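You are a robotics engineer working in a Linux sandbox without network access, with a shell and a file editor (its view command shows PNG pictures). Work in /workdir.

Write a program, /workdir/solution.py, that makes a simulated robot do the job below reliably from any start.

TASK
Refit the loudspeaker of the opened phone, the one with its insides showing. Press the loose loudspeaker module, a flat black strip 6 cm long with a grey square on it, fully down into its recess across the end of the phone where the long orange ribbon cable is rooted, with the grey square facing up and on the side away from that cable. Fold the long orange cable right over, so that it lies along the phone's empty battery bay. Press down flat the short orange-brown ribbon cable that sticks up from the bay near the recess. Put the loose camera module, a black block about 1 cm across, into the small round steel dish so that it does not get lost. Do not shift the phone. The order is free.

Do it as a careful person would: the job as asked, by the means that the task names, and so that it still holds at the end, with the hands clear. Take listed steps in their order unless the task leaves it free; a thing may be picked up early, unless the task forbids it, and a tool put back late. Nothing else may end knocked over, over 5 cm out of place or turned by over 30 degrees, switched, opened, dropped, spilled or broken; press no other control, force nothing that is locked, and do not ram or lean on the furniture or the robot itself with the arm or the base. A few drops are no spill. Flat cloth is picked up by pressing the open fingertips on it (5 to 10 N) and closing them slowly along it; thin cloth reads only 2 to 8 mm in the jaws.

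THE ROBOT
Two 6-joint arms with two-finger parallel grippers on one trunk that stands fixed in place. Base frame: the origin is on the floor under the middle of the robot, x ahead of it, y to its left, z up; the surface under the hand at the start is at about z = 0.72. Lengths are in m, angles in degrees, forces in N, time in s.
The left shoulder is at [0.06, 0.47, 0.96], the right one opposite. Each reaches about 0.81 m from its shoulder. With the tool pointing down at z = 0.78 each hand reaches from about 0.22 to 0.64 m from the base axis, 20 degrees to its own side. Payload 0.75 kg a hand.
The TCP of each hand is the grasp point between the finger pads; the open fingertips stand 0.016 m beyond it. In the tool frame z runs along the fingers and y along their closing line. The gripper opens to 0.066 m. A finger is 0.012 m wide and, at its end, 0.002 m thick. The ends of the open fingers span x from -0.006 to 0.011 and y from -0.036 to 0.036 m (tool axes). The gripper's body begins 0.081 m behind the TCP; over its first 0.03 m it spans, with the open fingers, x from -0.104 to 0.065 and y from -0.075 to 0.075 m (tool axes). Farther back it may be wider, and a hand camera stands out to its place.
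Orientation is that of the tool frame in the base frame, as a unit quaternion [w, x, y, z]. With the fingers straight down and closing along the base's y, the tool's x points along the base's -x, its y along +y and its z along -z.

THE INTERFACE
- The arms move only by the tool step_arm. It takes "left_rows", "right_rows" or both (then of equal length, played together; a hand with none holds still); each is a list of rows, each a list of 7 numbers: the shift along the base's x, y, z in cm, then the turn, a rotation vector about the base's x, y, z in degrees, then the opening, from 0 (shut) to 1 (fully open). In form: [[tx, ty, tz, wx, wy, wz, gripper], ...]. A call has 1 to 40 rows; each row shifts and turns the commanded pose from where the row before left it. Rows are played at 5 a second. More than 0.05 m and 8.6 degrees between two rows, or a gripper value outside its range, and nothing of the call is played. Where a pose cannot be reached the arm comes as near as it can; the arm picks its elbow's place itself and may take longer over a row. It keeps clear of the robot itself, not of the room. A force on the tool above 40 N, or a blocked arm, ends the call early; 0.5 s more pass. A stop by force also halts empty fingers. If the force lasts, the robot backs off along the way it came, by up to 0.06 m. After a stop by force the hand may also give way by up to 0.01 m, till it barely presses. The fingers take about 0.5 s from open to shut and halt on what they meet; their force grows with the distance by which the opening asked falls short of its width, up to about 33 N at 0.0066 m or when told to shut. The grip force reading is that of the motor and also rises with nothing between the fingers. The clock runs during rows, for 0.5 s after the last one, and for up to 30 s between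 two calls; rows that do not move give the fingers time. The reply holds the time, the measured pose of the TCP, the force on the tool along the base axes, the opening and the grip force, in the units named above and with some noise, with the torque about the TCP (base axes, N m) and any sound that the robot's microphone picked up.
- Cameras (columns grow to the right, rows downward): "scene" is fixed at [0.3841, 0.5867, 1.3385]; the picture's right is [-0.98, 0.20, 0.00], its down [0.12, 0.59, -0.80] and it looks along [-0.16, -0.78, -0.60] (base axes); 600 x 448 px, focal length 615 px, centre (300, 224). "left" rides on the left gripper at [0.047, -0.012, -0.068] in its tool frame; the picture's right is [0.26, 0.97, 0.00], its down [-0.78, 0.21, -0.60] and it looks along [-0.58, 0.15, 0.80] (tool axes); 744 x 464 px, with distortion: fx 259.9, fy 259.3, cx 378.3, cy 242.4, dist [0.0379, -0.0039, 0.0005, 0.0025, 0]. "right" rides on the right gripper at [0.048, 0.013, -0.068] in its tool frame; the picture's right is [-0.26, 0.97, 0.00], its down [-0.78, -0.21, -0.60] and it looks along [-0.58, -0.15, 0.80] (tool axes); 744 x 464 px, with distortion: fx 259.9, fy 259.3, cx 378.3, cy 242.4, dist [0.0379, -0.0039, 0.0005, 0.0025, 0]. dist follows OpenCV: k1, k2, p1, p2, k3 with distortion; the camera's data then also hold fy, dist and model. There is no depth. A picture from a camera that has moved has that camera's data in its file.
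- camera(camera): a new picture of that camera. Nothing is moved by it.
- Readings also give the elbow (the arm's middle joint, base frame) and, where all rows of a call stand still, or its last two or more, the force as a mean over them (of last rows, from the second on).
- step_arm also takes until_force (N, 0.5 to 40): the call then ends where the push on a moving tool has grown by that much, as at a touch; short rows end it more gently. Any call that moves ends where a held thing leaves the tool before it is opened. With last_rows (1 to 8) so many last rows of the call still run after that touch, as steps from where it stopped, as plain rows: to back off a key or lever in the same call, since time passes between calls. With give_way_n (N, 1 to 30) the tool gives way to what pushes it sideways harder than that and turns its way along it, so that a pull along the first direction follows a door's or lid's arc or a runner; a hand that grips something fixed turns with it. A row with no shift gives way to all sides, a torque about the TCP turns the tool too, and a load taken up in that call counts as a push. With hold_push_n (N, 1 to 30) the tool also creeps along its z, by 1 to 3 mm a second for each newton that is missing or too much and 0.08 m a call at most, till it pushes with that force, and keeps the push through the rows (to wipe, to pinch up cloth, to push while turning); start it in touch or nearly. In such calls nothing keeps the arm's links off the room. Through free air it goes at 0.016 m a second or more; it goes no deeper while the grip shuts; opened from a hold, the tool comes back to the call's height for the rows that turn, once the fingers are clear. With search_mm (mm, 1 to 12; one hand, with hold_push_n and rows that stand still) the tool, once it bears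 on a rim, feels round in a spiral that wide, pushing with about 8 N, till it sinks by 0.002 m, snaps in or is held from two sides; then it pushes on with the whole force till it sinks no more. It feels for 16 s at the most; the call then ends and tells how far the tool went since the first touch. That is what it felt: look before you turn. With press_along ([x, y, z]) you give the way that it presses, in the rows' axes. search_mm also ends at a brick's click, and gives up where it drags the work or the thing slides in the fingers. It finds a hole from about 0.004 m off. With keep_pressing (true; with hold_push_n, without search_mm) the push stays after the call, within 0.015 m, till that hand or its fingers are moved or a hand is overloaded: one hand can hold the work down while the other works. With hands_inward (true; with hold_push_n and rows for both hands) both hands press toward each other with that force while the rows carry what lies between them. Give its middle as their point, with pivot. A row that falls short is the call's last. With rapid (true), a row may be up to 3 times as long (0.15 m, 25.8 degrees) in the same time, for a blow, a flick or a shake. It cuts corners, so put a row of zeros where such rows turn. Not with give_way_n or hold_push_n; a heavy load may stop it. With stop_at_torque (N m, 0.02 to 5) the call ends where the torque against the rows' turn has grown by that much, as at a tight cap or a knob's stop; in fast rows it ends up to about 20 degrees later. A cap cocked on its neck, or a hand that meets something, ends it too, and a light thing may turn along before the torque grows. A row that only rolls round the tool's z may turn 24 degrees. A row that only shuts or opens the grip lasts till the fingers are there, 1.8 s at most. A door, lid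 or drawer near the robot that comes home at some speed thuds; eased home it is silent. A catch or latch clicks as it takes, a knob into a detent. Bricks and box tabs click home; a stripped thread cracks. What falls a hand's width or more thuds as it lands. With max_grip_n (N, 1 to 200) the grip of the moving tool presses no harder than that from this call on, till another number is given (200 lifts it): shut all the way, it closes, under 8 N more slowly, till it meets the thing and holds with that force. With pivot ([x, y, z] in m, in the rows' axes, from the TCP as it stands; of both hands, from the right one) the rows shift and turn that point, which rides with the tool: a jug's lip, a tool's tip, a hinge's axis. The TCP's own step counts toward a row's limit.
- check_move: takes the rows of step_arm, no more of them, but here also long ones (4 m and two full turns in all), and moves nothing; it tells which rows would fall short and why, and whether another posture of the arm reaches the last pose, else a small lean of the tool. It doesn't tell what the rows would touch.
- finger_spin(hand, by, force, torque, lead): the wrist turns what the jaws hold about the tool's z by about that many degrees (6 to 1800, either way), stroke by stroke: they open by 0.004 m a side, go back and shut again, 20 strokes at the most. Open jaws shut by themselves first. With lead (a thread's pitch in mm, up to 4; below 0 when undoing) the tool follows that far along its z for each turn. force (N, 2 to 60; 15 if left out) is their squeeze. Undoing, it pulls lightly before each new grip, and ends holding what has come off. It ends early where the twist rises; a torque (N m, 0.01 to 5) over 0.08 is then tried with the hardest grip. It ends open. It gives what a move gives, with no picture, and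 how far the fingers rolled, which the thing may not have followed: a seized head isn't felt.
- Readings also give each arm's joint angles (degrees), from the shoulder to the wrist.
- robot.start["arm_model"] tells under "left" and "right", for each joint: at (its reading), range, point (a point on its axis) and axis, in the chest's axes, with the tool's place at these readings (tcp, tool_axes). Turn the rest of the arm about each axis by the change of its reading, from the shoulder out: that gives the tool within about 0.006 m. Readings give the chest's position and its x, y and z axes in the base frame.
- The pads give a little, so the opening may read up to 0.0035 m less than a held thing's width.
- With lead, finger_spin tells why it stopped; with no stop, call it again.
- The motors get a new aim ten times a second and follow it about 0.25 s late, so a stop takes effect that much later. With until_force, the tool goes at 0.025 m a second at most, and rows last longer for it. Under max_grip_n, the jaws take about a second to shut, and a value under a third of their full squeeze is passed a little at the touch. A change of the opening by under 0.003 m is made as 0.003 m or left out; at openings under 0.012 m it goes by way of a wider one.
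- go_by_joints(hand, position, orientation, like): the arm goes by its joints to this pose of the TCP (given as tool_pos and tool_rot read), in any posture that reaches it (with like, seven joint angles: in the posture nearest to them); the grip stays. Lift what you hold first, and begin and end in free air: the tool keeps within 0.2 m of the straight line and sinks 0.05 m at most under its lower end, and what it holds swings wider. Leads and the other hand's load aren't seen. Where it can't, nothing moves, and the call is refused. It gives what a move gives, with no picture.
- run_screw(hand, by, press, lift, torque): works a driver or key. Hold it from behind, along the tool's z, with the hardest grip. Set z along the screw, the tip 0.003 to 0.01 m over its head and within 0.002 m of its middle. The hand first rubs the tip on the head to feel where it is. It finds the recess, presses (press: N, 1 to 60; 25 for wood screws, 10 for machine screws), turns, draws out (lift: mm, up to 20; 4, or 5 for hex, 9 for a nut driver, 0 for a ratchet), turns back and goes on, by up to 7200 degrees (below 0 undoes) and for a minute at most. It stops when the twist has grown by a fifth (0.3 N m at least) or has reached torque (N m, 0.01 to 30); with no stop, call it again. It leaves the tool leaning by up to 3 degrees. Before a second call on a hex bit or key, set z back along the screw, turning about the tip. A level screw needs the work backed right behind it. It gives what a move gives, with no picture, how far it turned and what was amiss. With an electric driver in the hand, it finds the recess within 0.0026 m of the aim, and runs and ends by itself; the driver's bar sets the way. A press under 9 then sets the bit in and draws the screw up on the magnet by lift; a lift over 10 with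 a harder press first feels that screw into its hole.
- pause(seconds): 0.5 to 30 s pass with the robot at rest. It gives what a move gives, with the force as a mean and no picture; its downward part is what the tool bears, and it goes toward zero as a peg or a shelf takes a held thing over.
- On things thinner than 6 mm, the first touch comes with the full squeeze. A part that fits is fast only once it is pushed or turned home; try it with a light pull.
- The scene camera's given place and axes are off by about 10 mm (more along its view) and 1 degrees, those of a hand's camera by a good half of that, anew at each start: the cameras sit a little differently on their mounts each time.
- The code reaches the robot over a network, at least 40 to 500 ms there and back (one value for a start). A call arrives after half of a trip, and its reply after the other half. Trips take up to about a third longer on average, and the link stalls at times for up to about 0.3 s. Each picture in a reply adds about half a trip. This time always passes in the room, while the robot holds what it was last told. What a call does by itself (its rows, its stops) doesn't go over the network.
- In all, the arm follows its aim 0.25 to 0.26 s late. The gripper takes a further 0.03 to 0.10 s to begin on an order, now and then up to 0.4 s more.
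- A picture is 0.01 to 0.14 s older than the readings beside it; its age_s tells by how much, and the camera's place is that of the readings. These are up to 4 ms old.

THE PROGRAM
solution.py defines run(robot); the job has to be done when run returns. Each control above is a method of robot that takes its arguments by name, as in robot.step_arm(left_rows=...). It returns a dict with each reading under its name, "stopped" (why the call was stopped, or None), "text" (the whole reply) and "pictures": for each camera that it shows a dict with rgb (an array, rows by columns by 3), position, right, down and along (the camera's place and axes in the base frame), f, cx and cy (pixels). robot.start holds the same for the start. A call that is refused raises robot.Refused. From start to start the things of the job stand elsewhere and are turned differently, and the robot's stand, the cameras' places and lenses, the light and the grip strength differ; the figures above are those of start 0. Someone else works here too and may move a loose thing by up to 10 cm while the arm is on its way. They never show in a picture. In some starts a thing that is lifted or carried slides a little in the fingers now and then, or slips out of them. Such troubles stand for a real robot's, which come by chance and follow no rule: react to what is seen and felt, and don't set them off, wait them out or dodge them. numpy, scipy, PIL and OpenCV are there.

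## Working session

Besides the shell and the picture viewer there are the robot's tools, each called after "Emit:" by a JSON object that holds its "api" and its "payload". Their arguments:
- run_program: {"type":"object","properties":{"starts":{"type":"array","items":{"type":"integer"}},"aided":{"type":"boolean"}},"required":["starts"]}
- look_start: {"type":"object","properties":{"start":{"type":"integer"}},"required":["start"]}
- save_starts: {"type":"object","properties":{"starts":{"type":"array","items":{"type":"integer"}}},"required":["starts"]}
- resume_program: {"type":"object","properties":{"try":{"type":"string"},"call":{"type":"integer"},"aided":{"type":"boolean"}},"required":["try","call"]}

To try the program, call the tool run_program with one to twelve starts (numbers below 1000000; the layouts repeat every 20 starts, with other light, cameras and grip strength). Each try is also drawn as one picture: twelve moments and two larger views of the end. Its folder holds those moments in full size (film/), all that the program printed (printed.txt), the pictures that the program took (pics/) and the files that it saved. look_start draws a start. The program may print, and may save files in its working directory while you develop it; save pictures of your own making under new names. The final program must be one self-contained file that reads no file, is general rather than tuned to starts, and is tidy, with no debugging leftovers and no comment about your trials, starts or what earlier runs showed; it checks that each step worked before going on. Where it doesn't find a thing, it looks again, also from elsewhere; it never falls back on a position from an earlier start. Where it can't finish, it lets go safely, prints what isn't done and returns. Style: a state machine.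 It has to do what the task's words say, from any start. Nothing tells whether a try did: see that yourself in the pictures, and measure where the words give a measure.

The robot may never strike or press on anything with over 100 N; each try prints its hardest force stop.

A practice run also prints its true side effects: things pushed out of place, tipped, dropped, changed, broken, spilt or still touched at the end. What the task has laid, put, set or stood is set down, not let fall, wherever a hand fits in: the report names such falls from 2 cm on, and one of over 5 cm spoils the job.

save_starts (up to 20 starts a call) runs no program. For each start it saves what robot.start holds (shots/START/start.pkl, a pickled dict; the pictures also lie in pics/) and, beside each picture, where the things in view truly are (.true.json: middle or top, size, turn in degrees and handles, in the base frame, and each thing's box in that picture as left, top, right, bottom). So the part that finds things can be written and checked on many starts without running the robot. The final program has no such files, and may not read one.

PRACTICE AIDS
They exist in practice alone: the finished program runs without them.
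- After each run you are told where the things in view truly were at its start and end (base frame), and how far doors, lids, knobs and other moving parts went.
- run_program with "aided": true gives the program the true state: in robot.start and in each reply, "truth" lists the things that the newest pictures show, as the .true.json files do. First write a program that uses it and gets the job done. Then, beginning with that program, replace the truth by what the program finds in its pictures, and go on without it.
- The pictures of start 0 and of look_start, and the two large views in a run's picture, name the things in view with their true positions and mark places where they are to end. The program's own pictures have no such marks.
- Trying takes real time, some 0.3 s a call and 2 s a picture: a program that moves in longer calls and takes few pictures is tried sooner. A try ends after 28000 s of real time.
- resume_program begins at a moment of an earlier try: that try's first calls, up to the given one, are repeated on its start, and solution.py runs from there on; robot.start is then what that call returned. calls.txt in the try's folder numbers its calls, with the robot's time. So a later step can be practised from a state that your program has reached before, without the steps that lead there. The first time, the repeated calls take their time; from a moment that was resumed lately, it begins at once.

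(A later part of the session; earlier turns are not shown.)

Emit:
{"api": "run_program", "payload": {"starts": [40,41,42,43,44,46,47,48,50,51], "aided": true}}

```text
start 40: the program ran to its end; ended at 529 s after 233 calls; force stops 0; side effects: none; picture: runs/022_start40/film.png
truly, at the start (base frame, m): old loudspeaker module middle [0.437, 0.05, 0.722], turned -90.0 degrees; phone speaker seat top [0.292, -0.028, 0.722], turned -92.0 degrees; wide orange flat cable middle [0.325, -0.025, 0.742], turned to 60.0 degrees (shut 0.0, open 180.0); short brown flat cable middle [0.271, -0.002, 0.738], turned to 52.0 degrees (shut 0.0, open 100.0); front camera module middle [0.499, 0.002, 0.722], turned -49.0 degrees; steel screw dish middle [0.471, -0.061, 0.728], turned -14.0 degrees; swivel cap middle [0.385, 0.158, 0.728], turned to 0.0 degrees (shut 0.0, open 360.0); ports drawer middle [0.499, -0.333, 0.839], slid to 0.0 (shut 0.0, open 0.105); blue flux box middle [0.461, 0.244, 0.75], turned -46.0 degrees; precision screwdriver middle [0.339, 0.194, 0.726], turned -37.0 degrees; wide cable plug middle [0.339, -0.061, 0.791], turned to -11.0 degrees (shut -25.0, open 1.0); white pry card middle [0.419, 0.163, 0.72], turned -90.0 degrees; sim eject pin middle [0.367, 0.206, 0.72], turned -90.0 degrees; solder paste box middle [0.428, 0.263, 0.738], turned -115.0 degrees; navy tin lid middle [0.399, 0.283, 0.736], turned -90.0 degrees; fine tweezer leaf middle [0.285, 0.168, 0.724], turned to 8.2 degrees (shut 0.0, open 8.0)
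truly, at the end (base frame, m): old loudspeaker module middle [0.293, -0.029, 0.724], turned -92.0 degrees; phone speaker seat top [0.292, -0.028, 0.722], turned -92.0 degrees; wide orange flat cable middle [0.321, 0.001, 0.727], turned to 180.0 degrees (shut 0.0, open 180.0); short brown flat cable middle [0.271, 0.006, 0.723], turned to -0.0 degrees (shut 0.0, open 100.0); front camera module middle [0.47, -0.056, 0.726], turned -60.0 degrees; steel screw dish middle [0.471, -0.062, 0.728], turned -14.0 degrees; ports drawer middle [0.499, -0.333, 0.839], slid to 0.0 (shut 0.0, open 0.105); brackets drawer middle [0.499, -0.333, 0.788], slid to 0.0 (shut 0.0, open 0.105); small parts cabinet middle [0.495, -0.42, 0.798], turned 90.0 degrees; navy tin lid middle [0.399, 0.283, 0.736], turned -90.0 degrees; stickers box middle [0.473, 0.342, 0.754], turned -45.0 degrees; amber heat tape roll middle [0.433, 0.308, 0.74], turned -90.0 degrees; wipes box middle [0.502, 0.305, 0.761], turned -47.0 degrees; solder paste box middle [0.428, 0.263, 0.738], turned -115.0 degrees; clear parts tub middle [0.46, 0.298, 0.75], turned -46.0 degrees; blue flux box middle [0.461, 0.244, 0.75], turned -46.0 degrees
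truly, parts that move: wide orange flat cable turns from 0 (shut) to 180 (open) degrees: 60 at the start, 60 to 180 on the way, 180 at the end; short brown flat cable turns from 0 (shut) to 100 (open) degrees: 52 at the start, -0 to 52 on the way, -0 at the end; swivel cap turns from 0 (shut) to 360 (open) degrees: 0 at the start, 0 to 0 on the way, 0 at the end; ports drawer slides from 0 (shut) to 105 (open) mm: 0 at the start, 0 to 0 on the way, 0 at the end; wide cable plug turns from -25 (shut) to 1 (open) degrees: -11 at the start, -11 to -3.3 on the way, -3.3 at the end; fine tweezer leaf turns from 0 (shut) to 8 (open) degrees: 8.2 at the start, 8.2 to 8.2 on the way, 8.2 at the end; screen cleaner spray trigger turns from 0 (shut) to 20 (open) degrees: -0 at the start, -0 to -0 on the way, -0 at the end; brackets drawer slides from 0 (shut) to 105 (open) mm: 0 at the start, 0 to 0 on the way, 0 at the end

start 41: the program ran to its end; ended at 823 s after 400 calls; force stops 3, the hardest at 40 N; side effects: none; picture: runs/022_start41/film.png
truly, at the start (base frame, m): old loudspeaker module middle [0.487, 0.05, 0.722], turned -90.0 degrees; phone speaker seat top [0.342, -0.028, 0.722], turned -92.0 degrees; wide orange flat cable middle [0.375, -0.025, 0.742], turned to 60.0 degrees (shut 0.0, open 180.0); short brown flat cable middle [0.321, -0.002, 0.738], turned to 52.0 degrees (shut 0.0, open 100.0); front camera module middle [0.427, 0.03, 0.722], turned -126.0 degrees; steel screw dish middle [0.546, -0.02, 0.728], turned 23.0 degrees; wide cable plug middle [0.389, -0.062, 0.791], turned to -11.0 degrees (shut -25.0, open 1.0); wide cable middle middle [0.382, -0.042, 0.768], turned to -7.1 degrees (shut -25.0, open 1.0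); old phone battery middle [0.408, -0.116, 0.722], turned -136.0 degrees; old phone battery pull tab middle [0.436, -0.144, 0.722], turned to -9.0 degrees (shut -9.0, open 180.0); old phone battery lead middle [0.43, -0.065, 0.723], turned to -0.1 degrees (shut -10.0, open 170.0); fine tweezer leaf middle [0.335, 0.168, 0.724], turned to 8.2 degrees (shut 0.0, open 8.0); fine tweezers middle [0.343, 0.175, 0.724], turned 1.0 degrees; opened phone middle [0.346, 0.033, 0.724], turned -92.0 degrees; precision screwdriver middle [0.389, 0.194, 0.726], turned -37.0 degrees; perforated tweezer leaf middle [0.341, 0.207, 0.726], turned to 1.7 degrees (shut 0.0, open 2.0)
truly, at the end (base frame, m): old loudspeaker module middle [0.342, -0.029, 0.724], turned -91.0 degrees; phone speaker seat top [0.341, -0.029, 0.722], turned -92.0 degrees; wide orange flat cable middle [0.371, 0.0, 0.727], turned to 180.0 degrees (shut 0.0, open 180.0); short brown flat cable middle [0.321, 0.005, 0.723], turned to -0.0 degrees (shut 0.0, open 100.0); front camera module middle [0.545, -0.02, 0.726], turned -61.0 degrees; steel screw dish middle [0.546, -0.02, 0.728], turned 23.0 degrees; old blue toothbrush middle [0.347, 0.304, 0.727], turned -90.0 degrees; navy tin lid middle [0.449, 0.283, 0.736], turned -90.0 degrees; small parts cabinet middle [0.545, -0.42, 0.798], turned 90.0 degrees; amber heat tape roll middle [0.483, 0.308, 0.74], turned -90.0 degrees; ribbed pry tool middle [0.351, 0.235, 0.724], turned 171.0 degrees; solder paste box middle [0.478, 0.263, 0.738], turned -115.0 degrees; black pry card middle [0.439, 0.283, 0.72], turned -90.0 degrees; stickers box middle [0.523, 0.342, 0.754], turned -45.0 degrees; perforated tweezer leaf middle [0.341, 0.207, 0.726], turned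 to 1.7 degrees (shut 0.0, open 2.0); clear parts tub middle [0.51, 0.298, 0.75], turned -46.0 degrees
truly, parts that move: wide orange flat cable turns from 0 (shut) to 180 (open) degrees: 60 at the start, 60 to 180 on the way, 180 at the end; short brown flat cable turns from 0 (shut) to 100 (open) degrees: 52 at the start, -0 to 52 on the way, -0 at the end; wide cable plug turns from -25 (shut) to 1 (open) degrees: -11 at the start, -11 to -3.3 on the way, -3.3 at the end; wide cable middle turns from -25 (shut) to 1 (open) degrees: -7.1 at the start, -7.1 to 1 on the way, 1 at the end; old phone battery pull tab turns from -9 (shut) to 180 (open) degrees: -9 at the start, -9 to -9 on the way, -9 at the end; old phone battery lead turns from -10 (shut) to 170 (open) degrees: -0.1 at the start, -0.1 to -0.1 on the way, -0.1 at the end; fine tweezer leaf turns from 0 (shut) to 8 (open) degrees: 8.2 at the start, 8.2 to 8.2 on the way, 8.2 at the end; perforated tweezer leaf turns from 0 (shut) to 2 (open) degrees: 1.7 at the start, 1.7 to 1.7 on the way, 1.7 at the end

start 42: the program ran to its end; ended at 958 s after 521 calls; force stops 0; side effects: none; picture: runs/022_start42/film.png
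truly, at the start (base frame, m): old loudspeaker module middle [0.537, 0.1, 0.722], turned -90.0 degrees; phone speaker seat top [0.392, 0.022, 0.722], turned -92.0 degrees; wide orange flat cable middle [0.425, 0.025, 0.742], turned to 60.0 degrees (shut 0.0, open 180.0); short brown flat cable middle [0.371, 0.048, 0.738], turned to 52.0 degrees (shut 0.0, open 100.0); front camera module middle [0.556, 0.137, 0.722], turned 135.0 degrees; steel screw dish middle [0.544, -0.03, 0.728], turned 0.0 degrees; wide cable plug middle [0.439, -0.011, 0.791], turned to -11.0 degrees (shut -25.0, open 1.0); wide cable middle middle [0.432, 0.008, 0.768], turned to -7.1 degrees (shut -25.0, open 1.0); old phone battery middle [0.458, -0.066, 0.722], turned -136.0 degrees; old phone battery pull tab middle [0.486, -0.094, 0.722], turned to -9.0 degrees (shut -9.0, open 180.0); fine tweezers middle [0.393, 0.225, 0.724], turned 1.0 degrees; fine tweezer leaf middle [0.385, 0.218, 0.724], turned to 8.2 degrees (shut 0.0, open 8.0); perforated tweezer leaf middle [0.391, 0.257, 0.726], turned to 1.7 degrees (shut 0.0, open 2.0); perforated tweezers middle [0.383, 0.262, 0.723], turned 147.0 degrees; old phone battery lead middle [0.48, -0.015, 0.723], turned to -0.1 degrees (shut -10.0, open 170.0); ribbed pry tool middle [0.401, 0.285, 0.724], turned 171.0 degrees
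truly, at the end (base frame, m): old loudspeaker module middle [0.391, 0.028, 0.724], turned -93.0 degrees; phone speaker seat top [0.392, 0.027, 0.722], turned -93.0 degrees; wide orange flat cable middle [0.422, 0.056, 0.727], turned to 180.0 degrees (shut 0.0, open 180.0); short brown flat cable middle [0.372, 0.062, 0.723], turned to -0.0 degrees (shut 0.0, open 100.0); front camera module middle [0.545, -0.032, 0.726], turned 120.0 degrees; steel screw dish middle [0.544, -0.03, 0.728], turned 0.0 degrees; old blue toothbrush middle [0.397, 0.354, 0.727], turned -90.0 degrees; ribbed pry tool middle [0.401, 0.285, 0.724], turned 171.0 degrees; perforated tweezer leaf middle [0.391, 0.257, 0.726], turned to 1.7 degrees (shut 0.0, open 2.0); perforated tweezers middle [0.383, 0.262, 0.723], turned 147.0 degrees; fine tweezers middle [0.393, 0.225, 0.724], turned 1.0 degrees; navy tin lid middle [0.499, 0.333, 0.736], turned -90.0 degrees; fine tweezer leaf middle [0.385, 0.218, 0.724], turned to 8.2 degrees (shut 0.0, open 8.0); precision screwdriver middle [0.438, 0.244, 0.726], turned -37.0 degrees; small parts cabinet middle [0.595, -0.37, 0.798], turned 90.0 degrees; sim eject pin middle [0.467, 0.256, 0.72], turned -90.0 degrees
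truly, parts that move: wide orange flat cable turns from 0 (shut) to 180 (open) degrees: 60 at the start, 60 to 180 on the way, 180 at the end; short brown flat cable turns from 0 (shut) to 100 (open) degrees: 52 at the start, -0 to 52 on the way, -0 at the end; wide cable plug turns from -25 (shut) to 1 (open) degrees: -11 at the start, -11 to -3.3 on the way, -3.3 at the end; wide cable middle turns from -25 (shut) to 1 (open) degrees: -7.1 at the start, -7.1 to 1 on the way, 1 at the end; old phone battery pull tab turns from -9 (shut) to 180 (open) degrees: -9 at the start, -9 to -9 on the way, -9 at the end; fine tweezer leaf turns from 0 (shut) to 8 (open) degrees: 8.2 at the start, 8.2 to 8.2 on the way, 8.2 at the end; perforated tweezer leaf turns from 0 (shut) to 2 (open) degrees: 1.7 at the start, 1.7 to 1.7 on the way, 1.7 at the end; old phone battery lead turns from -10 (shut) to 170 (open) degrees: -0.1 at the start, -0.1 to -0.1 on the way, -0.1 at the end

start 43: the program ran to its end; ended at 760 s after 464 calls; force stops 0; side effects: none; picture: runs/022_start43/film.png
truly, at the start (base frame, m): old loudspeaker module middle [0.487, -0.05, 0.722], turned -90.0 degrees; phone speaker seat top [0.342, -0.128, 0.722], turned -92.0 degrees; wide orange flat cable middle [0.375, -0.125, 0.742], turned to 60.0 degrees (shut 0.0, open 180.0); short brown flat cable middle [0.321, -0.102, 0.738], turned to 52.0 degrees (shut 0.0, open 100.0); front camera module middle [0.532, -0.003, 0.722], turned -30.0 degrees; steel screw dish middle [0.523, -0.245, 0.728], turned -177.0 degrees; wide cable plug middle [0.389, -0.162, 0.791], turned to -11.0 degrees (shut -25.0, open 1.0); wide cable middle middle [0.382, -0.142, 0.768], turned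 to -7.1 degrees (shut -25.0, open 1.0); old phone battery pull tab middle [0.436, -0.244, 0.722], turned to -9.0 degrees (shut -9.0, open 180.0); old phone battery middle [0.408, -0.216, 0.722], turned -136.0 degrees; old phone battery lead middle [0.43, -0.165, 0.723], turned to -0.1 degrees (shut -10.0, open 170.0); perforated tweezer leaf middle [0.341, 0.107, 0.726], turned to 1.7 degrees (shut 0.0, open 2.0); fine tweezers middle [0.343, 0.075, 0.724], turned 1.0 degrees; fine tweezer leaf middle [0.335, 0.068, 0.724], turned to 8.2 degrees (shut 0.0, open 8.0); precision screwdriver middle [0.389, 0.094, 0.726], turned -37.0 degrees; perforated tweezers middle [0.333, 0.112, 0.723], turned 147.0 degrees
truly, at the end (base frame, m): old loudspeaker module middle [0.343, -0.128, 0.724], turned -92.0 degrees; phone speaker seat top [0.342, -0.128, 0.722], turned -92.0 degrees; wide orange flat cable middle [0.371, -0.099, 0.727], turned to 180.0 degrees (shut 0.0, open 180.0); short brown flat cable middle [0.321, -0.094, 0.723], turned to -0.0 degrees (shut 0.0, open 100.0); front camera module middle [0.522, -0.243, 0.726], turned -29.0 degrees; steel screw dish middle [0.523, -0.245, 0.728], turned -177.0 degrees; old phone battery pull tab middle [0.436, -0.244, 0.722], turned to -9.0 degrees (shut -9.0, open 180.0); brackets drawer middle [0.549, -0.433, 0.788], slid to 0.0 (shut 0.0, open 0.105); old phone battery middle [0.408, -0.216, 0.722], turned -136.0 degrees; old blue toothbrush middle [0.347, 0.204, 0.727], turned -90.0 degrees; clear parts tub middle [0.51, 0.198, 0.75], turned -46.0 degrees; old phone battery lead middle [0.43, -0.165, 0.723], turned to -0.1 degrees (shut -10.0, open 170.0); small parts cabinet middle [0.545, -0.52, 0.798], turned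 90.0 degrees; solder paste box middle [0.478, 0.163, 0.738], turned -115.0 degrees; ribbed pry tool middle [0.351, 0.135, 0.724], turned 171.0 degrees; blue flux box middle [0.511, 0.144, 0.75], turned -46.0 degrees
truly, parts that move: wide orange flat cable turns from 0 (shut) to 180 (open) degrees: 60 at the start, 60 to 180 on the way, 180 at the end; short brown flat cable turns from 0 (shut) to 100 (open) degrees: 52 at the start, -0 to 52 on the way, -0 at the end; wide cable plug turns from -25 (shut) to 1 (open) degrees: -11 at the start, -11 to -3.3 on the way, -3.3 at the end; wide cable middle turns from -25 (shut) to 1 (open) degrees: -7.1 at the start, -7.1 to 1 on the way, 1 at the end; old phone battery pull tab turns from -9 (shut) to 180 (open) degrees: -9 at the start, -9 to -9 on the way, -9 at the end; old phone battery lead turns from -10 (shut) to 170 (open) degrees: -0.1 at the start, -0.1 to -0.1 on the way, -0.1 at the end; perforated tweezer leaf turns from 0 (shut) to 2 (open) degrees: 1.7 at the start, 1.7 to 1.7 on the way, 1.7 at the end; fine tweezer leaf turns from 0 (shut) to 8 (open) degrees: 8.2 at the start, 8.2 to 8.2 on the way, 8.2 at the end

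start 44: the program ran to its end; ended at 412 s after 209 calls; force stops 0; side effects: none; picture: runs/022_start44/film.png
truly, at the start (base frame, m): old loudspeaker module middle [0.437, 0.15, 0.722], turned -90.0 degrees; phone speaker seat top [0.292, 0.072, 0.722], turned -92.0 degrees; wide orange flat cable middle [0.325, 0.075, 0.742], turned to 60.0 degrees (shut 0.0, open 180.0); short brown flat cable middle [0.271, 0.098, 0.738], turned to 52.0 degrees (shut 0.0, open 100.0); front camera module middle [0.432, 0.029, 0.722], turned -114.0 degrees; steel screw dish middle [0.505, 0.014, 0.728], turned 37.0 degrees; swivel cap middle [0.385, 0.259, 0.728], turned to 0.0 degrees (shut 0.0, open 360.0); wide cable plug middle [0.339, 0.039, 0.791], turned to -11.0 degrees (shut -25.0, open 1.0); precision screwdriver middle [0.338, 0.294, 0.726], turned -37.0 degrees; white pry card middle [0.419, 0.263, 0.72], turned -90.0 degrees; blue flux box middle [0.461, 0.344, 0.75], turned -46.0 degrees; small steel bracket middle [0.392, 0.17, 0.72], turned -90.0 degrees; sim eject pin middle [0.367, 0.306, 0.72], turned -90.0 degrees; fine tweezer leaf middle [0.285, 0.268, 0.724], turned to 8.2 degrees (shut 0.0, open 8.0); fine tweezers middle [0.293, 0.275, 0.724], turned 1.0 degrees; solder paste box middle [0.428, 0.364, 0.738], turned -115.0 degrees
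truly, at the end (base frame, m): old loudspeaker module middle [0.293, 0.072, 0.724], turned -91.0 degrees; phone speaker seat top [0.292, 0.072, 0.722], turned -92.0 degrees; wide orange flat cable middle [0.321, 0.101, 0.727], turned to 180.0 degrees (shut 0.0, open 180.0); short brown flat cable middle [0.271, 0.106, 0.723], turned to -0.0 degrees (shut 0.0, open 100.0); front camera module middle [0.506, 0.016, 0.726], turned -61.0 degrees; steel screw dish middle [0.506, 0.015, 0.728], turned 37.0 degrees; small parts cabinet middle [0.495, -0.32, 0.798], turned 90.0 degrees; brackets drawer middle [0.499, -0.233, 0.788], slid to 0.0 (shut 0.0, open 0.105); blue flux box middle [0.461, 0.344, 0.75], turned -46.0 degrees; navy tin lid middle [0.399, 0.383, 0.736], turned -90.0 degrees; solder paste box middle [0.428, 0.364, 0.738], turned -115.0 degrees; precision screwdriver middle [0.338, 0.294, 0.726], turned -37.0 degrees; swivel cap middle [0.385, 0.259, 0.728], turned to 0.0 degrees (shut 0.0, open 360.0); sim eject pin middle [0.367, 0.306, 0.72], turned -90.0 degrees; ribbed pry tool middle [0.301, 0.335, 0.724], turned 171.0 degrees; amber heat tape roll middle [0.433, 0.408, 0.74], turned -90.0 degrees
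truly, parts that move: wide orange flat cable turns from 0 (shut) to 180 (open) degrees: 60 at the start, 60 to 180 on the way, 180 at the end; short brown flat cable turns from 0 (shut) to 100 (open) degrees: 52 at the start, -0 to 52 on the way, -0 at the end; swivel cap turns from 0 (shut) to 360 (open) degrees: 0 at the start, 0 to 0 on the way, 0 at the end; wide cable plug turns from -25 (shut) to 1 (open) degrees: -11 at the start, -11 to -3.3 on the way, -3.3 at the end; fine tweezer leaf turns from 0 (shut) to 8 (open) degrees: 8.2 at the start, 8.2 to 8.2 on the way, 8.2 at the end; wide cable middle turns from -25 (shut) to 1 (open) degrees: -7.1 at the start, -7.1 to 1 on the way, 1 at the end; screen cleaner spray trigger turns from 0 (shut) to 20 (open) degrees: -0 at the start, -0 to -0 on the way, -0 at the end; brackets drawer slides from 0 (shut) to 105 (open) mm: 0 at the start, 0 to 0 on the way, 0 at the end

start 46: the program ran to its end; ended at 538 s after 243 calls; force stops 0; side effects: none; picture: runs/022_start46/film.png
truly, at the start (base frame, m): old loudspeaker module middle [0.437, 0.05, 0.722], turned -90.0 degrees; phone speaker seat top [0.292, -0.028, 0.722], turned -92.0 degrees; wide orange flat cable middle [0.325, -0.025, 0.742], turned to 60.0 degrees (shut 0.0, open 180.0); short brown flat cable middle [0.271, -0.002, 0.738], turned to 52.0 degrees (shut 0.0, open 100.0); front camera module middle [0.481, -0.086, 0.722], turned -17.0 degrees; steel screw dish middle [0.532, 0.048, 0.728], turned 58.0 degrees; wide cable plug middle [0.339, -0.061, 0.791], turned to -11.0 degrees (shut -25.0, open 1.0); swivel cap middle [0.385, 0.158, 0.728], turned to 0.0 degrees (shut 0.0, open 360.0); precision screwdriver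 middle [0.339, 0.194, 0.726], turned -37.0 degrees; blue flux box middle [0.461, 0.244, 0.75], turned -46.0 degrees; sim eject pin middle [0.367, 0.206, 0.72], turned -90.0 degrees; solder paste box middle [0.428, 0.263, 0.738], turned -115.0 degrees; navy tin lid middle [0.399, 0.283, 0.736], turned -90.0 degrees; white pry card middle [0.419, 0.163, 0.72], turned -90.0 degrees; wide cable middle middle [0.332, -0.042, 0.768], turned to -7.1 degrees (shut -25.0, open 1.0); ribbed pry tool middle [0.301, 0.235, 0.724], turned 171.0 degrees
truly, at the end (base frame, m): old loudspeaker module middle [0.292, -0.029, 0.724], turned -92.0 degrees; phone speaker seat top [0.292, -0.028, 0.722], turned -92.0 degrees; wide orange flat cable middle [0.321, 0.001, 0.727], turned to 180.0 degrees (shut 0.0, open 180.0); short brown flat cable middle [0.271, 0.006, 0.723], turned to -0.0 degrees (shut 0.0, open 100.0); front camera module middle [0.507, -0.038, 0.726], turned -3.0 degrees; steel screw dish middle [0.506, -0.037, 0.728], turned 57.0 degrees; small parts cabinet middle [0.495, -0.42, 0.798], turned 90.0 degrees; navy tin lid middle [0.399, 0.283, 0.736], turned -90.0 degrees; stickers box middle [0.473, 0.342, 0.754], turned -45.0 degrees; amber heat tape roll middle [0.433, 0.308, 0.74], turned -90.0 degrees; wipes box middle [0.502, 0.305, 0.761], turned -47.0 degrees; solder paste box middle [0.428, 0.263, 0.738], turned -115.0 degrees; clear parts tub middle [0.46, 0.298, 0.75], turned -46.0 degrees; blue flux box middle [0.461, 0.244, 0.75], turned -46.0 degrees; old blue toothbrush middle [0.297, 0.304, 0.727], turned -90.0 degrees; black pry card middle [0.389, 0.283, 0.72], turned -90.0 degrees
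truly, parts that move: wide orange flat cable turns from 0 (shut) to 180 (open) degrees: 60 at the start, 60 to 180 on the way, 180 at the end; short brown flat cable turns from 0 (shut) to 100 (open) degrees: 52 at the start, -0 to 52 on the way, -0 at the end; wide cable plug turns from -25 (shut) to 1 (open) degrees: -11 at the start, -11 to -3.3 on the way, -3.3 at the end; swivel cap turns from 0 (shut) to 360 (open) degrees: 0 at the start, 0 to 0 on the way, 0 at the end; wide cable middle turns from -25 (shut) to 1 (open) degrees: -7.1 at the start, -7.1 to 1 on the way, 1 at the end; screen cleaner spray trigger turns from 0 (shut) to 20 (open) degrees: -0 at the start, -0 to -0 on the way, -0 at the end; fine tweezer leaf turns from 0 (shut) to 8 (open) degrees: 8.2 at the start, 8.2 to 8.2 on the way, 8.2 at the end; old phone battery lead turns from -10 (shut) to 170 (open) degrees: -0.1 at the start, -0.1 to -0.1 on the way, -0.1 at the end

start 47: the program ran to its end; ended at 1104 s after 463 calls; force stops 0; side effects: none; picture: runs/022_start47/film.png
truly, at the start (base frame, m): old loudspeaker module middle [0.487, 0.05, 0.722], turned -90.0 degrees; phone speaker seat top [0.342, -0.028, 0.722], turned -92.0 degrees; wide orange flat cable middle [0.375, -0.025, 0.742], turned to 60.0 degrees (shut 0.0, open 180.0); short brown flat cable middle [0.321, -0.002, 0.738], turned to 52.0 degrees (shut 0.0, open 100.0); front camera module middle [0.415, 0.019, 0.722], turned 119.0 degrees; steel screw dish middle [0.524, -0.124, 0.728], turned 141.0 degrees; wide cable plug middle [0.389, -0.062, 0.791], turned to -11.0 degrees (shut -25.0, open 1.0); wide cable middle middle [0.382, -0.042, 0.768], turned to -7.1 degrees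 (shut -25.0, open 1.0); old phone battery middle [0.408, -0.116, 0.722], turned -136.0 degrees; old phone battery pull tab middle [0.436, -0.144, 0.722], turned to -9.0 degrees (shut -9.0, open 180.0); old phone battery lead middle [0.43, -0.065, 0.723], turned to -0.1 degrees (shut -10.0, open 170.0); precision screwdriver middle [0.389, 0.194, 0.726], turned -37.0 degrees; perforated tweezer leaf middle [0.341, 0.207, 0.726], turned to 1.7 degrees (shut 0.0, open 2.0); ribbed pry tool middle [0.351, 0.235, 0.724], turned 171.0 degrees; fine tweezers middle [0.343, 0.175, 0.724], turned 1.0 degrees; perforated tweezers middle [0.333, 0.212, 0.723], turned 147.0 degrees
truly, at the end (base frame, m): old loudspeaker module middle [0.342, -0.029, 0.724], turned -92.0 degrees; phone speaker seat top [0.342, -0.028, 0.722], turned -92.0 degrees; wide orange flat cable middle [0.371, 0.001, 0.727], turned to 180.0 degrees (shut 0.0, open 180.0); short brown flat cable middle [0.321, 0.006, 0.723], turned to -0.0 degrees (shut 0.0, open 100.0); front camera module middle [0.518, -0.132, 0.726], turned 104.0 degrees; steel screw dish middle [0.524, -0.124, 0.728], turned 141.0 degrees; old blue toothbrush middle [0.347, 0.304, 0.727], turned -90.0 degrees; navy tin lid middle [0.449, 0.283, 0.736], turned -90.0 degrees; small parts cabinet middle [0.545, -0.42, 0.798], turned 90.0 degrees; amber heat tape roll middle [0.483, 0.308, 0.74], turned -90.0 degrees; ribbed pry tool middle [0.351, 0.235, 0.724], turned 171.0 degrees; solder paste box middle [0.478, 0.263, 0.738], turned -115.0 degrees; stickers box middle [0.523, 0.342, 0.754], turned -45.0 degrees; black pry card middle [0.439, 0.283, 0.72], turned -90.0 degrees; clear parts tub middle [0.51, 0.298, 0.75], turned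 -46.0 degrees; perforated tweezer leaf middle [0.341, 0.207, 0.726], turned to 1.7 degrees (shut 0.0, open 2.0)
truly, parts that move: wide orange flat cable turns from 0 (shut) to 180 (open) degrees: 60 at the start, 60 to 180 on the way, 180 at the end; short brown flat cable turns from 0 (shut) to 100 (open) degrees: 52 at the start, -0 to 52 on the way, -0 at the end; wide cable plug turns from -25 (shut) to 1 (open) degrees: -11 at the start, -11 to -3.3 on the way, -3.3 at the end; wide cable middle turns from -25 (shut) to 1 (open) degrees: -7.1 at the start, -7.1 to 1 on the way, 1 at the end; old phone battery pull tab turns from -9 (shut) to 180 (open) degrees: -9 at the start, -9 to -9 on the way, -9 at the end; old phone battery lead turns from -10 (shut) to 170 (open) degrees: -0.1 at the start, -0.1 to -0.1 on the way, -0.1 at the end; perforated tweezer leaf turns from 0 (shut) to 2 (open) degrees: 1.7 at the start, 1.7 to 1.7 on the way, 1.7 at the end; screen cleaner spray trigger turns from 0 (shut) to 20 (open) degrees: -0 at the start, -0 to -0 on the way, -0 at the end

start 48: the program ran to its end; ended at 463 s after 193 calls; force stops 0; side effects: none; picture: runs/022_start48/film.png
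truly, at the start (base frame, m): old loudspeaker module middle [0.437, 0.15, 0.722], turned -90.0 degrees; phone speaker seat top [0.292, 0.072, 0.722], turned -92.0 degrees; wide orange flat cable middle [0.325, 0.075, 0.742], turned to 60.0 degrees (shut 0.0, open 180.0); front camera module middle [0.37, 0.223, 0.722], turned -48.0 degrees; steel screw dish middle [0.512, 0.058, 0.728], turned 149.0 degrees; wide cable plug middle [0.339, 0.039, 0.791], turned to -11.0 degrees (shut -25.0, open 1.0); wide cable middle middle [0.332, 0.058, 0.768], turned to -7.1 degrees (shut -25.0, open 1.0); old phone battery middle [0.358, -0.016, 0.722], turned -136.0 degrees; old phone battery pull tab middle [0.386, -0.044, 0.722], turned to -9.0 degrees (shut -9.0, open 180.0); old phone battery lead middle [0.38, 0.035, 0.723], turned to -0.1 degrees (shut -10.0, open 170.0); swivel cap middle [0.385, 0.258, 0.728], turned to 0.0 degrees (shut 0.0, open 360.0); ports drawer middle [0.499, -0.233, 0.839], slid to 0.0 (shut 0.0, open 0.105); precision screwdriver middle [0.339, 0.294, 0.726], turned -37.0 degrees; blue flux box middle [0.461, 0.344, 0.75], turned -46.0 degrees; sim eject pin middle [0.367, 0.306, 0.72], turned -90.0 degrees; solder paste box middle [0.428, 0.363, 0.738], turned -115.0 degrees
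truly, at the end (base frame, m): old loudspeaker module middle [0.293, 0.071, 0.724], turned -91.0 degrees; phone speaker seat top [0.292, 0.072, 0.722], turned -92.0 degrees; wide orange flat cable middle [0.321, 0.101, 0.727], turned to 180.0 degrees (shut 0.0, open 180.0); short brown flat cable middle [0.271, 0.106, 0.723], turned to -0.0 degrees (shut 0.0, open 100.0); front camera module middle [0.511, 0.058, 0.726], turned -60.0 degrees; steel screw dish middle [0.512, 0.058, 0.728], turned 149.0 degrees; cameras drawer middle [0.499, -0.32, 0.839], slid to 0.0 (shut 0.0, open 0.105); ports drawer middle [0.499, -0.233, 0.839], slid to 0.0 (shut 0.0, open 0.105); small parts cabinet middle [0.495, -0.32, 0.798], turned 90.0 degrees; trays drawer middle [0.499, -0.32, 0.788], slid to 0.0 (shut 0.0, open 0.105); brackets drawer middle [0.499, -0.233, 0.788], slid to 0.0 (shut 0.0, open 0.105); precision screwdriver middle [0.339, 0.294, 0.726], turned -37.0 degrees; swivel cap middle [0.385, 0.258, 0.728], turned to 0.0 degrees (shut 0.0, open 360.0); sim eject pin middle [0.367, 0.306, 0.72], turned -90.0 degrees; ribbed pry tool middle [0.301, 0.335, 0.724], turned 171.0 degrees; perforated tweezer leaf middle [0.291, 0.307, 0.726], turned to 1.7 degrees (shut 0.0, open 2.0)
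truly, parts that move: wide orange flat cable turns from 0 (shut) to 180 (open) degrees: 60 at the start, 60 to 180 on the way, 180 at the end; wide cable plug turns from -25 (shut) to 1 (open) degrees: -11 at the start, -11 to -3.3 on the way, -3.3 at the end; wide cable middle turns from -25 (shut) to 1 (open) degrees: -7.1 at the start, -7.1 to 1 on the way, 1 at the end; old phone battery pull tab turns from -9 (shut) to 180 (open) degrees: -9 at the start, -9 to -9 on the way, -9 at the end; old phone battery lead turns from -10 (shut) to 170 (open) degrees: -0.1 at the start, -0.1 to -0.1 on the way, -0.1 at the end; swivel cap turns from 0 (shut) to 360 (open) degrees: 0 at the start, 0 to 0 on the way, 0 at the end; ports drawer slides from 0 (shut) to 105 (open) mm: 0 at the start, 0 to 0 on the way, 0 at the end; screen cleaner spray trigger turns from 0 (shut) to 20 (open) degrees: -0 at the start, -0 to -0 on the way, -0 at the end

start 50: the program ran to its end; ended at 1883 s after 1335 calls; force stops 0; side effects: none; picture: runs/022_start50/film.png
truly, at the start (base frame, m): old loudspeaker module middle [0.487, 0.0, 0.722], turned -90.0 degrees; phone speaker seat top [0.342, -0.078, 0.722], turned -92.0 degrees; wide orange flat cable middle [0.375, -0.075, 0.742], turned to 60.0 degrees (shut 0.0, open 180.0); short brown flat cable middle [0.321, -0.052, 0.738], turned to 52.0 degrees (shut 0.0, open 100.0); front camera module middle [0.463, 0.077, 0.722], turned -9.0 degrees; steel screw dish middle [0.527, -0.136, 0.728], turned -83.0 degrees; wide cable plug middle [0.389, -0.112, 0.791], turned to -11.0 degrees (shut -25.0, open 1.0); wide cable middle middle [0.382, -0.092, 0.768], turned to -7.1 degrees (shut -25.0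, open 1.0); old phone battery middle [0.408, -0.166, 0.722], turned -136.0 degrees; old phone battery pull tab middle [0.436, -0.194, 0.722], turned to -9.0 degrees (shut -9.0, open 180.0); old phone battery lead middle [0.43, -0.115, 0.723], turned to -0.1 degrees (shut -10.0, open 170.0); perforated tweezer leaf middle [0.341, 0.157, 0.726], turned to 1.7 degrees (shut 0.0, open 2.0); fine tweezers middle [0.343, 0.125, 0.724], turned 1.0 degrees; fine tweezer leaf middle [0.335, 0.118, 0.724], turned to 8.2 degrees (shut 0.0, open 8.0); perforated tweezers middle [0.333, 0.162, 0.723], turned 147.0 degrees; precision screwdriver middle [0.389, 0.144, 0.726], turned -37.0 degrees
truly, at the end (base frame, m): old loudspeaker module middle [0.483, 0.005, 0.722], turned -94.0 degrees; phone speaker seat top [0.342, -0.078, 0.722], turned -92.0 degrees; wide orange flat cable middle [0.371, -0.049, 0.727], turned to 180.0 degrees (shut 0.0, open 180.0); short brown flat cable middle [0.321, -0.044, 0.723], turned to -0.0 degrees (shut 0.0, open 100.0); front camera module middle [0.525, -0.135, 0.726], turned 0.0 degrees; steel screw dish middle [0.526, -0.137, 0.728], turned -83.0 degrees; ports drawer middle [0.549, -0.383, 0.839], slid to 0.0 (shut 0.0, open 0.105); cameras drawer middle [0.549, -0.47, 0.839], slid to 0.0 (shut 0.0, open 0.105); brackets drawer middle [0.549, -0.383, 0.788], slid to 0.0 (shut 0.0, open 0.105); old blue toothbrush middle [0.347, 0.254, 0.727], turned -90.0 degrees; small parts cabinet middle [0.545, -0.47, 0.798], turned 90.0 degrees; black pry card middle [0.439, 0.233, 0.72], turned -90.0 degrees; clear parts tub middle [0.51, 0.248, 0.75], turned -46.0 degrees; solder paste box middle [0.478, 0.213, 0.738], turned -115.0 degrees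; ribbed pry tool middle [0.351, 0.185, 0.724], turned 171.0 degrees; trays drawer middle [0.549, -0.47, 0.788], slid to 0.0 (shut 0.0, open 0.105)
truly, parts that move: wide orange flat cable turns from 0 (shut) to 180 (open) degrees: 60 at the start, 60 to 180 on the way, 180 at the end; short brown flat cable turns from 0 (shut) to 100 (open) degrees: 52 at the start, -0 to 52 on the way, -0 at the end; wide cable plug turns from -25 (shut) to 1 (open) degrees: -11 at the start, -11 to -3.3 on the way, -3.3 at the end; wide cable middle turns from -25 (shut) to 1 (open) degrees: -7.1 at the start, -7.1 to 1 on the way, 1 at the end; old phone battery pull tab turns from -9 (shut) to 180 (open) degrees: -9 at the start, -9 to -9 on the way, -9 at the end; old phone battery lead turns from -10 (shut) to 170 (open) degrees: -0.1 at the start, -0.1 to -0.1 on the way, -0.1 at the end; perforated tweezer leaf turns from 0 (shut) to 2 (open) degrees: 1.7 at the start, 1.7 to 1.7 on the way, 1.7 at the end; fine tweezer leaf turns from 0 (shut) to 8 (open) degrees: 8.2 at the start, 8.2 to 8.2 on the way, 8.2 at the end

start 51: the program ran to its end; ended at 1729 s after 1239 calls; force stops 0; side effects: none; picture: runs/022_start51/film.png
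truly, at the start (base frame, m): old loudspeaker module middle [0.487, 0.0, 0.722], turned -90.0 degrees; phone speaker seat top [0.342, -0.078, 0.722], turned -92.0 degrees; wide orange flat cable middle [0.375, -0.075, 0.742], turned to 60.0 degrees (shut 0.0, open 180.0); short brown flat cable middle [0.321, -0.052, 0.738], turned to 52.0 degrees (shut 0.0, open 100.0); front camera module middle [0.473, 0.073, 0.722], turned 47.0 degrees; steel screw dish middle [0.589, -0.099, 0.728], turned 161.0 degrees; wide cable plug middle [0.389, -0.111, 0.791], turned to -11.0 degrees (shut -25.0, open 1.0); ports drawer middle [0.549, -0.383, 0.839], slid to 0.0 (shut 0.0, open 0.105); wide cable middle middle [0.382, -0.092, 0.768], turned to -7.1 degrees (shut -25.0, open 1.0); old phone battery pull tab middle [0.436, -0.194, 0.722], turned to -9.0 degrees (shut -9.0, open 180.0); fine tweezer leaf middle [0.335, 0.118, 0.724], turned to 8.2 degrees (shut 0.0, open 8.0); fine tweezers middle [0.343, 0.125, 0.724], turned 1.0 degrees; old phone battery middle [0.408, -0.166, 0.722], turned -136.0 degrees; perforated tweezer leaf middle [0.341, 0.157, 0.726], turned to 1.7 degrees (shut 0.0, open 2.0); precision screwdriver middle [0.388, 0.144, 0.726], turned -37.0 degrees; perforated tweezers middle [0.333, 0.162, 0.723], turned 147.0 degrees
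truly, at the end (base frame, m): old loudspeaker module middle [0.481, 0.004, 0.722], turned -93.0 degrees; phone speaker seat top [0.342, -0.078, 0.722], turned -92.0 degrees; wide orange flat cable middle [0.371, -0.049, 0.727], turned to 180.0 degrees (shut 0.0, open 180.0); short brown flat cable middle [0.321, -0.044, 0.723], turned to -0.0 degrees (shut 0.0, open 100.0); front camera module middle [0.587, -0.102, 0.726], turned 60.0 degrees; steel screw dish middle [0.589, -0.099, 0.728], turned 161.0 degrees; ports drawer middle [0.549, -0.383, 0.839], slid to 0.0 (shut 0.0, open 0.105); old blue toothbrush middle [0.347, 0.254, 0.727], turned -90.0 degrees; brackets drawer middle [0.549, -0.383, 0.788], slid to 0.0 (shut 0.0, open 0.105); small parts cabinet middle [0.545, -0.47, 0.798], turned 90.0 degrees; black pry card middle [0.439, 0.233, 0.72], turned -90.0 degrees; clear parts tub middle [0.51, 0.248, 0.75], turned -46.0 degrees; ribbed pry tool middle [0.351, 0.185, 0.724], turned 171.0 degrees; old phone battery pull tab middle [0.436, -0.194, 0.722], turned to -9.0 degrees (shut -9.0, open 180.0); blue flux box middle [0.511, 0.194, 0.75], turned -46.0 degrees; old phone battery middle [0.408, -0.166, 0.722], turned -136.0 degrees
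truly, parts that move: wide orange flat cable turns from 0 (shut) to 180 (open) degrees: 60 at the start, 60 to 180 on the way, 180 at the end; short brown flat cable turns from 0 (shut) to 100 (open) degrees: 52 at the start, -0 to 52 on the way, -0 at the end; wide cable plug turns from -25 (shut) to 1 (open) degrees: -11 at the start, -11 to -3.3 on the way, -3.3 at the end; ports drawer slides from 0 (shut) to 105 (open) mm: 0 at the start, 0 to 0 on the way, 0 at the end; wide cable middle turns from -25 (shut) to 1 (open) degrees: -7.1 at the start, -7.1 to 1 on the way, 1 at the end; old phone battery pull tab turns from -9 (shut) to 180 (open) degrees: -9 at the start, -9 to -9 on the way, -9 at the end; fine tweezer leaf turns from 0 (shut) to 8 (open) degrees: 8.2 at the start, 8.2 to 8.2 on the way, 8.2 at the end; perforated tweezer leaf turns from 0 (shut) to 2 (open) degrees: 1.7 at the start, 1.7 to 1.7 on the way, 1.7 at the end
```

```bash
cd /workdir && python3 sm.py 022
```

```text
022_start40 l:122/0.76 raise_long l:71/0.72 lay_long l:0/0.82 s:53/0.74 lay_short s:5/0.82 pickM dropM dish:86 pickS insertS inspectS  [-0.1 0.5 0.2] [0. 0.2 0.1] pressS inspectS  [ 0.2 -0.5 0.4] [-0.1 -0. 0. ] l:0/0.82 s:6/0.81 dish:84 inspectS  [ 0.6 -0.2 1.1] [-0.3 -0.3 -0.1] DONE
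    calls 233
022_start41 l:121/0.79 raise_long l:68/0.84 lay_long l:0/0.87 s:53/0.72 lay_short s:4/0.67 pickM dropM dish:89 pickS insertS inspectS  [-0. 0.9 0.8] [-0.2 -0.5 -0.3] pressS inspectS  [0.6 1.2 1.7] [ 0.5 -0.3 -0.7] pushS 
    !push_speaker: the right hand does not settle at [ 0.341 -0.028  0.727]
    recover inspectS  [0.6 0.7 1.3] [-0.3 0.2 1.1] pushS 
    !push_speaker: the right hand does not settle at [ 0.343 -0.027  0.727]
    recover inspectS  [-0. 0.3 0.6] [-0.2 0.3 1. ] pressS 
    !press_speaker: the left arm did not get there: stopped in row 4 (left hand): the force on the tool passed its limit at 40 N (the readings are from aft
    recover inspectS  [0. 0.3 0.8] [-0.3 0.2 0.9] pressS 
    !press_speaker: the left arm did not get there: stopped in row 4 (left hand): the force on the tool passed its limit at 40 N (the readings are from aft
    recover inspectS  [-0.1 0.3 0.6] [-0.1 0.6 0.9] pressS 
    !press_speaker: the left arm did not get there: stopped in row 3 (left hand): the force on the tool passed its limit at 40 N (the readings are from aft
    recover inspectS  [-0. 0.4 0.6] [-0.2 0.7 0.8] pressS l:0/0.87 s:4/0.67 
    !check_module: the dish is not where it was
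    dish:84 l:0/0.86 s:7/0.77 dish:83 
    !Not done: pressing the loudspeaker into its recess
    calls 400
022_start42 l:121/0.79 raise_long l:68/0.68 lay_long l:1/0.87 s:53/0.63 lay_short s:4/0.55 pickM 
    !pick_module: the camera module has been moved
    pickM dropM dish:89 pickS insertS inspectS  [-0.4 0.5 1.5] [-1. 1. -0.6] pushS 
    !push_speaker: the left hand does not settle at [0.391 0.025 0.726]
    recover inspectS  [-0.3 1.3 1.4] [-1.1 1. -0.6] pushS 
    !push_speaker: the left hand does not settle at [0.391 0.026 0.726]
    recover inspectS  [ 0.1 -0.2 1.8] [-1.2 -0.6 0.2] pushS 
    !push_speaker: the left hand does not settle at [0.389 0.026 0.726]
    recover inspectS  [-0. 0.3 2.1] [-0.2 0. -0.5] pushS inspectS  [ 0.1 -0.1 1.4] [-1.3 0.5 -0.6] pushS 
    !push_speaker: the left hand does not settle at [0.391 0.029 0.725]
    recover inspectS  [ 0.1 -0.1 1.7] [-1. 0.3 -1. ] pushS inspectS  [0.1 0.1 1.8] [-0.2 -0.2 0.2] pushS 
    !push_speaker: the left hand does not settle at [0.389 0.031 0.726]
    recover l:1/0.87 s:5/0.6 dish:88 
    !Not done: pressing the loudspeaker into its recess
    calls 521
022_start43 l:121/0.79 raise_long l:68/0.81 lay_long l:1/0.85 s:53/0.76 lay_short s:4/0.81 pickM dropM dish:90 pickS insertS 
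    !insert_speaker: the loudspeaker does not line up with the recess
    recover pickS insertS 
    !insert_speaker: the loudspeaker does not line up with the recess
    recover pickS insertS inspectS  [-0.1 0.1 -1.1] [-0.1 0.2 -0.1] pressS inspectS  [ 0.1 0.4 -0.8] [-0.2 0.1 0. ] l:0/0.85 s:6/0.81 dish:92 inspectS  [ 0.1 0.5 -0.8] [-0.1 0.1 -0. ] DONE
    calls 464
022_start44 l:119/0.74 raise_long l:66/0.64 lay_long l:-1/0.86 s:54/0.72 lay_short s:3/0.82 pickM dropM dish:84 pickS insertS inspectS  [0.1 0.2 0. ] [-0.6 0.3 0.2] pressS inspectS  [0.1 0.4 0.4] [-0.2 -0.5 0.3] l:-1/0.85 s:5/0.79 dish:83 inspectS  [0.1 0.4 0.5] [-0.3 -0.6 0.3] DONE
    calls 209
022_start46 l:119/0.6 raise_long l:71/0.76 lay_long l:-1/0.85 s:53/0.7 lay_short s:5/0.78 pickM 
    !check_module: the dish has been moved
    dish:0 dish:0 pickM dropM dish:88 pickS insertS inspectS  [-0.1 -0.1 0.6] [ 0. -0.1 -0.2] pressS inspectS  [-0.1 -0. 0.7] [-0.6 -0.8 0.2] l:-1/0.84 s:3/0.78 dish:88 inspectS  [ 0.1 -0.1 0.2] [ 0.4 -0.2 0.1] DONE
    calls 243
022_start47 l:122/0.8 raise_long l:69/0.69 lay_long l:0/0.87 s:53/0.68 lay_short s:4/0.64 pickM dropM 
    !drop_module: the place is out of reach
    recover dish:0 dish:0 pickM dropM 
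    !drop_module: the place is out of reach
    recover dish:0 dish:0 pickM dropM 
    !drop_module: the place is out of reach
    recover dish:0 dish:0 pickM dropM 
    !drop_module: the place is out of reach
    recover dish:0 dish:0 pickM dropM 
    !drop_module: the place is out of reach
    recover dish:0 dish:0 pickM dropM 
    !drop_module: the right arm did not get there: stopped in row 5 (right hand): the held thing left the tool; the commanded pose is now the measured one
    recover dish:98 pickS insertS inspectS  [-0. 0.1 0.1] [-0.5 0.7 -0.7] pressS inspectS  [0. 0.1 0.4] [-0.5 0.6 -0.5] l:3/0.87 s:4/0.6 dish:96 inspectS  [0. 0.1 0.4] [-0.3 0.5 -0.6] DONE
    calls 463
022_start48 l:122/0.75 raise_long l:68/0.59 lay_long l:-1/0.84 s:52/0.68 lay_short s:3/0.79 pickM dropM dish:88 pickS 
    !pick_speaker: the loudspeaker has been moved
    pickS insertS inspectS  [ 0.2 -0.5 0.5] [-0.6 -0.7 0.3] pressS inspectS  [ 0.3 -0.6 0.3] [-0.8 -0.2 0. ] l:-1/0.85 s:5/0.78 dish:88 inspectS  [ 0.2 -0.6 0.4] [-0.7 -0.2 -0. ] DONE
    calls 193
022_start50 l:121/0.77 raise_long l:68/0.8 lay_long l:1/0.87 s:54/0.73 lay_short s:5/0.79 pickM 
    !pick_module: the camera module is not where it was
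    dish:0 dish:0 pickM 
    !pick_module: the camera module is not where it was
    dish:0 dish:0 pickM dish:0 dish:0 pickM dropM dish:83 pickS insertS 
    !insert_speaker: the loudspeaker does not line up with the recess
    recover pickS insertS 
    !insert_speaker: the loudspeaker does not line up with the recess
    recover pickS insertS 
    !insert_speaker: the loudspeaker does not line up with the recess
    recover pickS insertS 
    !insert_speaker: the loudspeaker does not line up with the recess
    recover pickS insertS 
    !insert_speaker: the loudspeaker does not line up with the recess
    recover pickS insertS 
    !insert_speaker: the loudspeaker does not line up with the recess
    recover pickS insertS 
    !insert_speaker: the loudspeaker does not line up with the recess
    recover pickS insertS 
    !insert_speaker: the loudspeaker does not line up with the recess
    recover l:1/0.87 s:4/0.76 dish:87 
    !Not done: pressing the loudspeaker into its recess
    calls 1335
022_start51 l:116/0.67 raise_long l:69/0.78 lay_long l:2/0.87 s:55/0.79 lay_short s:4/0.81 pickM dropM dish:86 pickS insertS 
    !insert_speaker: the loudspeaker does not line up with the recess
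    recover pickS insertS 
    !insert_speaker: the loudspeaker does not line up with the recess
    recover pickS insertS 
    !insert_speaker: the loudspeaker does not line up with the recess
    recover pickS insertS 
    !insert_speaker: the loudspeaker does not line up with the recess
    recover pickS insertS 
    !insert_speaker: the loudspeaker does not line up with the recess
    recover pickS insertS 
    !insert_speaker: the loudspeaker does not line up with the recess
    recover pickS insertS 
    !insert_speaker: the loudspeaker does not line up with the recess
    recover pickS insertS 
    !insert_speaker: the loudspeaker does not line up with the recess
    recover l:1/0.87 s:5/0.81 dish:85 
    !Not done: pressing the loudspeaker into its recess
    calls 1239
```

```bash
cd /workdir && sed -n '/== pick_speaker/,/== recover/p' runs/022_start51/log.txt | head -50 | cut -c1-130; sed -n '/== pick_speaker/,/== recover/p' runs/022_start50/log.txt | head -12 | cut -c1-130; grep -A1 "== pick_speaker" runs/022*/log.txt | grep plan | awk '{print $1,$3,$4,$5,$6,$7}' | sed 's/runs.022_//;s/.log.txt-[^ ]*//' | uniq
```

```text
[109] == pick_speaker t=224
[109]   plan ('right', [(90, 20), (88, 20)])
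[112]   spot loudspeaker [481.8   0.2 720. ] -0.0
[114]   spot loudspeaker [482.1   0.2 719.6] 0.0
[127]   touch [-0.6 -0.8 -0.4] [-3.4 -4.7  9.8]
   [call 128 truth] spk=(0.485, 0.001, 0.722, -90.0, 0)
   [call 129 truth] spk=(0.483, -0.001, 0.741, -90.0, 0)
[129]   picked 58.2
[129] == insert_speaker t=257
[130]   fit loudspeaker [-0.1  0.  -0.5] [-1.1  0.2 -0.2] 0.87 0.91
[130]   fit grey square [-0.   0.1 -0. ] [ 1.3 -0.  -0. ] 1.0 1.0
   [call 131 truth] spk=(0.343, -0.072, 0.752, -92.0, 2)
   [call 132 truth] spk=(0.339, -0.083, 0.741, -92.0, 0)
   [call 133 truth] spk=(0.341, -0.079, 0.748, -92.0, 1)
[134]   phone [338.3 -76.5 719.9] -1.6
[134]   fit grey square [-0.  0. -0.] [ 0.1  0.  -0. ] 1.0 1.0
   [call 135 truth] spk=(0.342, -0.079, 0.73, -92.0, 1)
   [call 136 truth] spk=(0.342, -0.077, 0.73, -92.0, 1)
   [call 137 truth] spk=(0.342, -0.078, 0.73, -91.0, 1)
   [call 139 truth] spk=(0.341, -0.078, 0.73, -92.0, 1)
[140]   phone [338.4 -76.6 719.8] -1.5
[140]   fit grey square [ 0.  0. -0.] [ 0.  0. -0.] 1.0 1.0
   [call 141 truth] spk=(0.342, -0.078, 0.731, -92.0, 1)
   [call 146 truth] spk=(0.341, -0.077, 0.731, -92.0, 1)
   [call 148 truth] spk=(0.341, -0.078, 0.731, -91.0, 1)
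   [call 151 truth] spk=(0.341, -0.078, 0.731, -92.0, 1)
[152]   phone [338.2 -76.7 719.8] -1.6
[152]   fit grey square [-0. -0. -0.] [-0.2  0.  -0. ] 1.0 1.0
   [call 153 truth] spk=(0.342, -0.078, 0.731, -92.0, 1)
[154]   phone [338.2 -76.7 719.8] -1.5
[154]   fit grey square [ 0. -0. -0.] [-0.2  0.  -0. ] 1.0 1.0
   [call 159 truth] spk=(0.342, -0.078, 0.732, -92.0, 1)
   [call 160 truth] spk=(0.342, -0.078, 0.731, -92.0, 1)
   [call 162 truth] spk=(0.342, -0.078, 0.731, -91.0, 1)
   [call 164 truth] spk=(0.34, -0.079, 0.731, -91.0, 1)
   [call 165 truth] spk=(0.342, -0.079, 0.731, -92.0, 1)
   [call 167 truth] spk=(0.341, -0.078, 0.731, -92.0, 1)
[168]   phone [338.2 -76.3 719.9] -1.5
[168]   fit grey square [ 0. -0. -0.] [-0.3  0.  -0. ] 1.0 1.0
   [call 171 truth] spk=(0.343, -0.077, 0.731, -92.0, 1)
   [call 172 truth] spk=(0.342, -0.077, 0.731, -92.0, 1)
   [call 173 truth] spk=(0.341, -0.077, 0.731, -92.0, 1)
   [call 175 truth] spk=(0.341, -0.078, 0.731, -92.0, 1)
[176]   phone [338.2 -76.3 719.9] -1.6
[176]   fit grey square [ 0. -0. -0.] [-0.1  0.  -0. ] 1.0 1.0
[178]   phone [338.2 -76.4 719.9] -1.6
[178]   fit grey square [ 0. -0. -0.] [-0.3  0.  -0. ] 1.0 1.0
[180]   phone [338.2 -76.3 719.9] -1.6
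[180]   fit grey square [ 0.  0. -0.] [ 0.2  0.  -0. ] 1.0 1.0
   [call 181 truth] spk=(0.342, -0.078, 0.73, -91.0, 1)
[205] == pick_speaker t=440
[205]   plan ('right', [(90, 20), (88, 20)])
[208]   spot loudspeaker [483.   -1.3 719.9] -0.1
[211]   spot loudspeaker [484.1  -1.2 719.4] 0.1
[215]   touch [-0.3  0.6 -0. ] [-20.5 -18.9   9.5]
   [call 216 truth] spk=(0.486, 0.0, 0.722, -90.0, 0)
   [call 217 truth] spk=(0.485, -0.001, 0.74, -90.0, 1)
[217]   picked 58.2
[217] == insert_speaker t=467
[218]   fit loudspeaker [-0.2 -1.5 -1.3] [-1.7  0.3 -0. ] 0.88 0.9
[218]   fit grey square [0.  0.1 0.2] [ 0.9  0.  -0. ] 1.0 0.99
   [call 219 truth] spk=(0.343, -0.073, 0.753, -92.0, 3)
start40 ('left', [(90, 5), (88, 5)])
start41 ('left', [(-90, 5), (-92, 5)])
start42 ('left', [(-90, 10), (-92, 10)])
start43 ('right', [(90, 10), (89, 10)])
start44 ('left', [(90, 5), (89, 5)])
start46 ('left', [(90, 5), (88, 5)])
start47 ('left', [(-89, 5), (-91, 5)])
start48 ('left', [(90, 5), (89, 5)])
start48 ('left', [(92, 5), (89, 5)])
start50 ('right', [(90, 20), (88, 20)])
start51 ('right', [(90, 20), (88, 20)])
```

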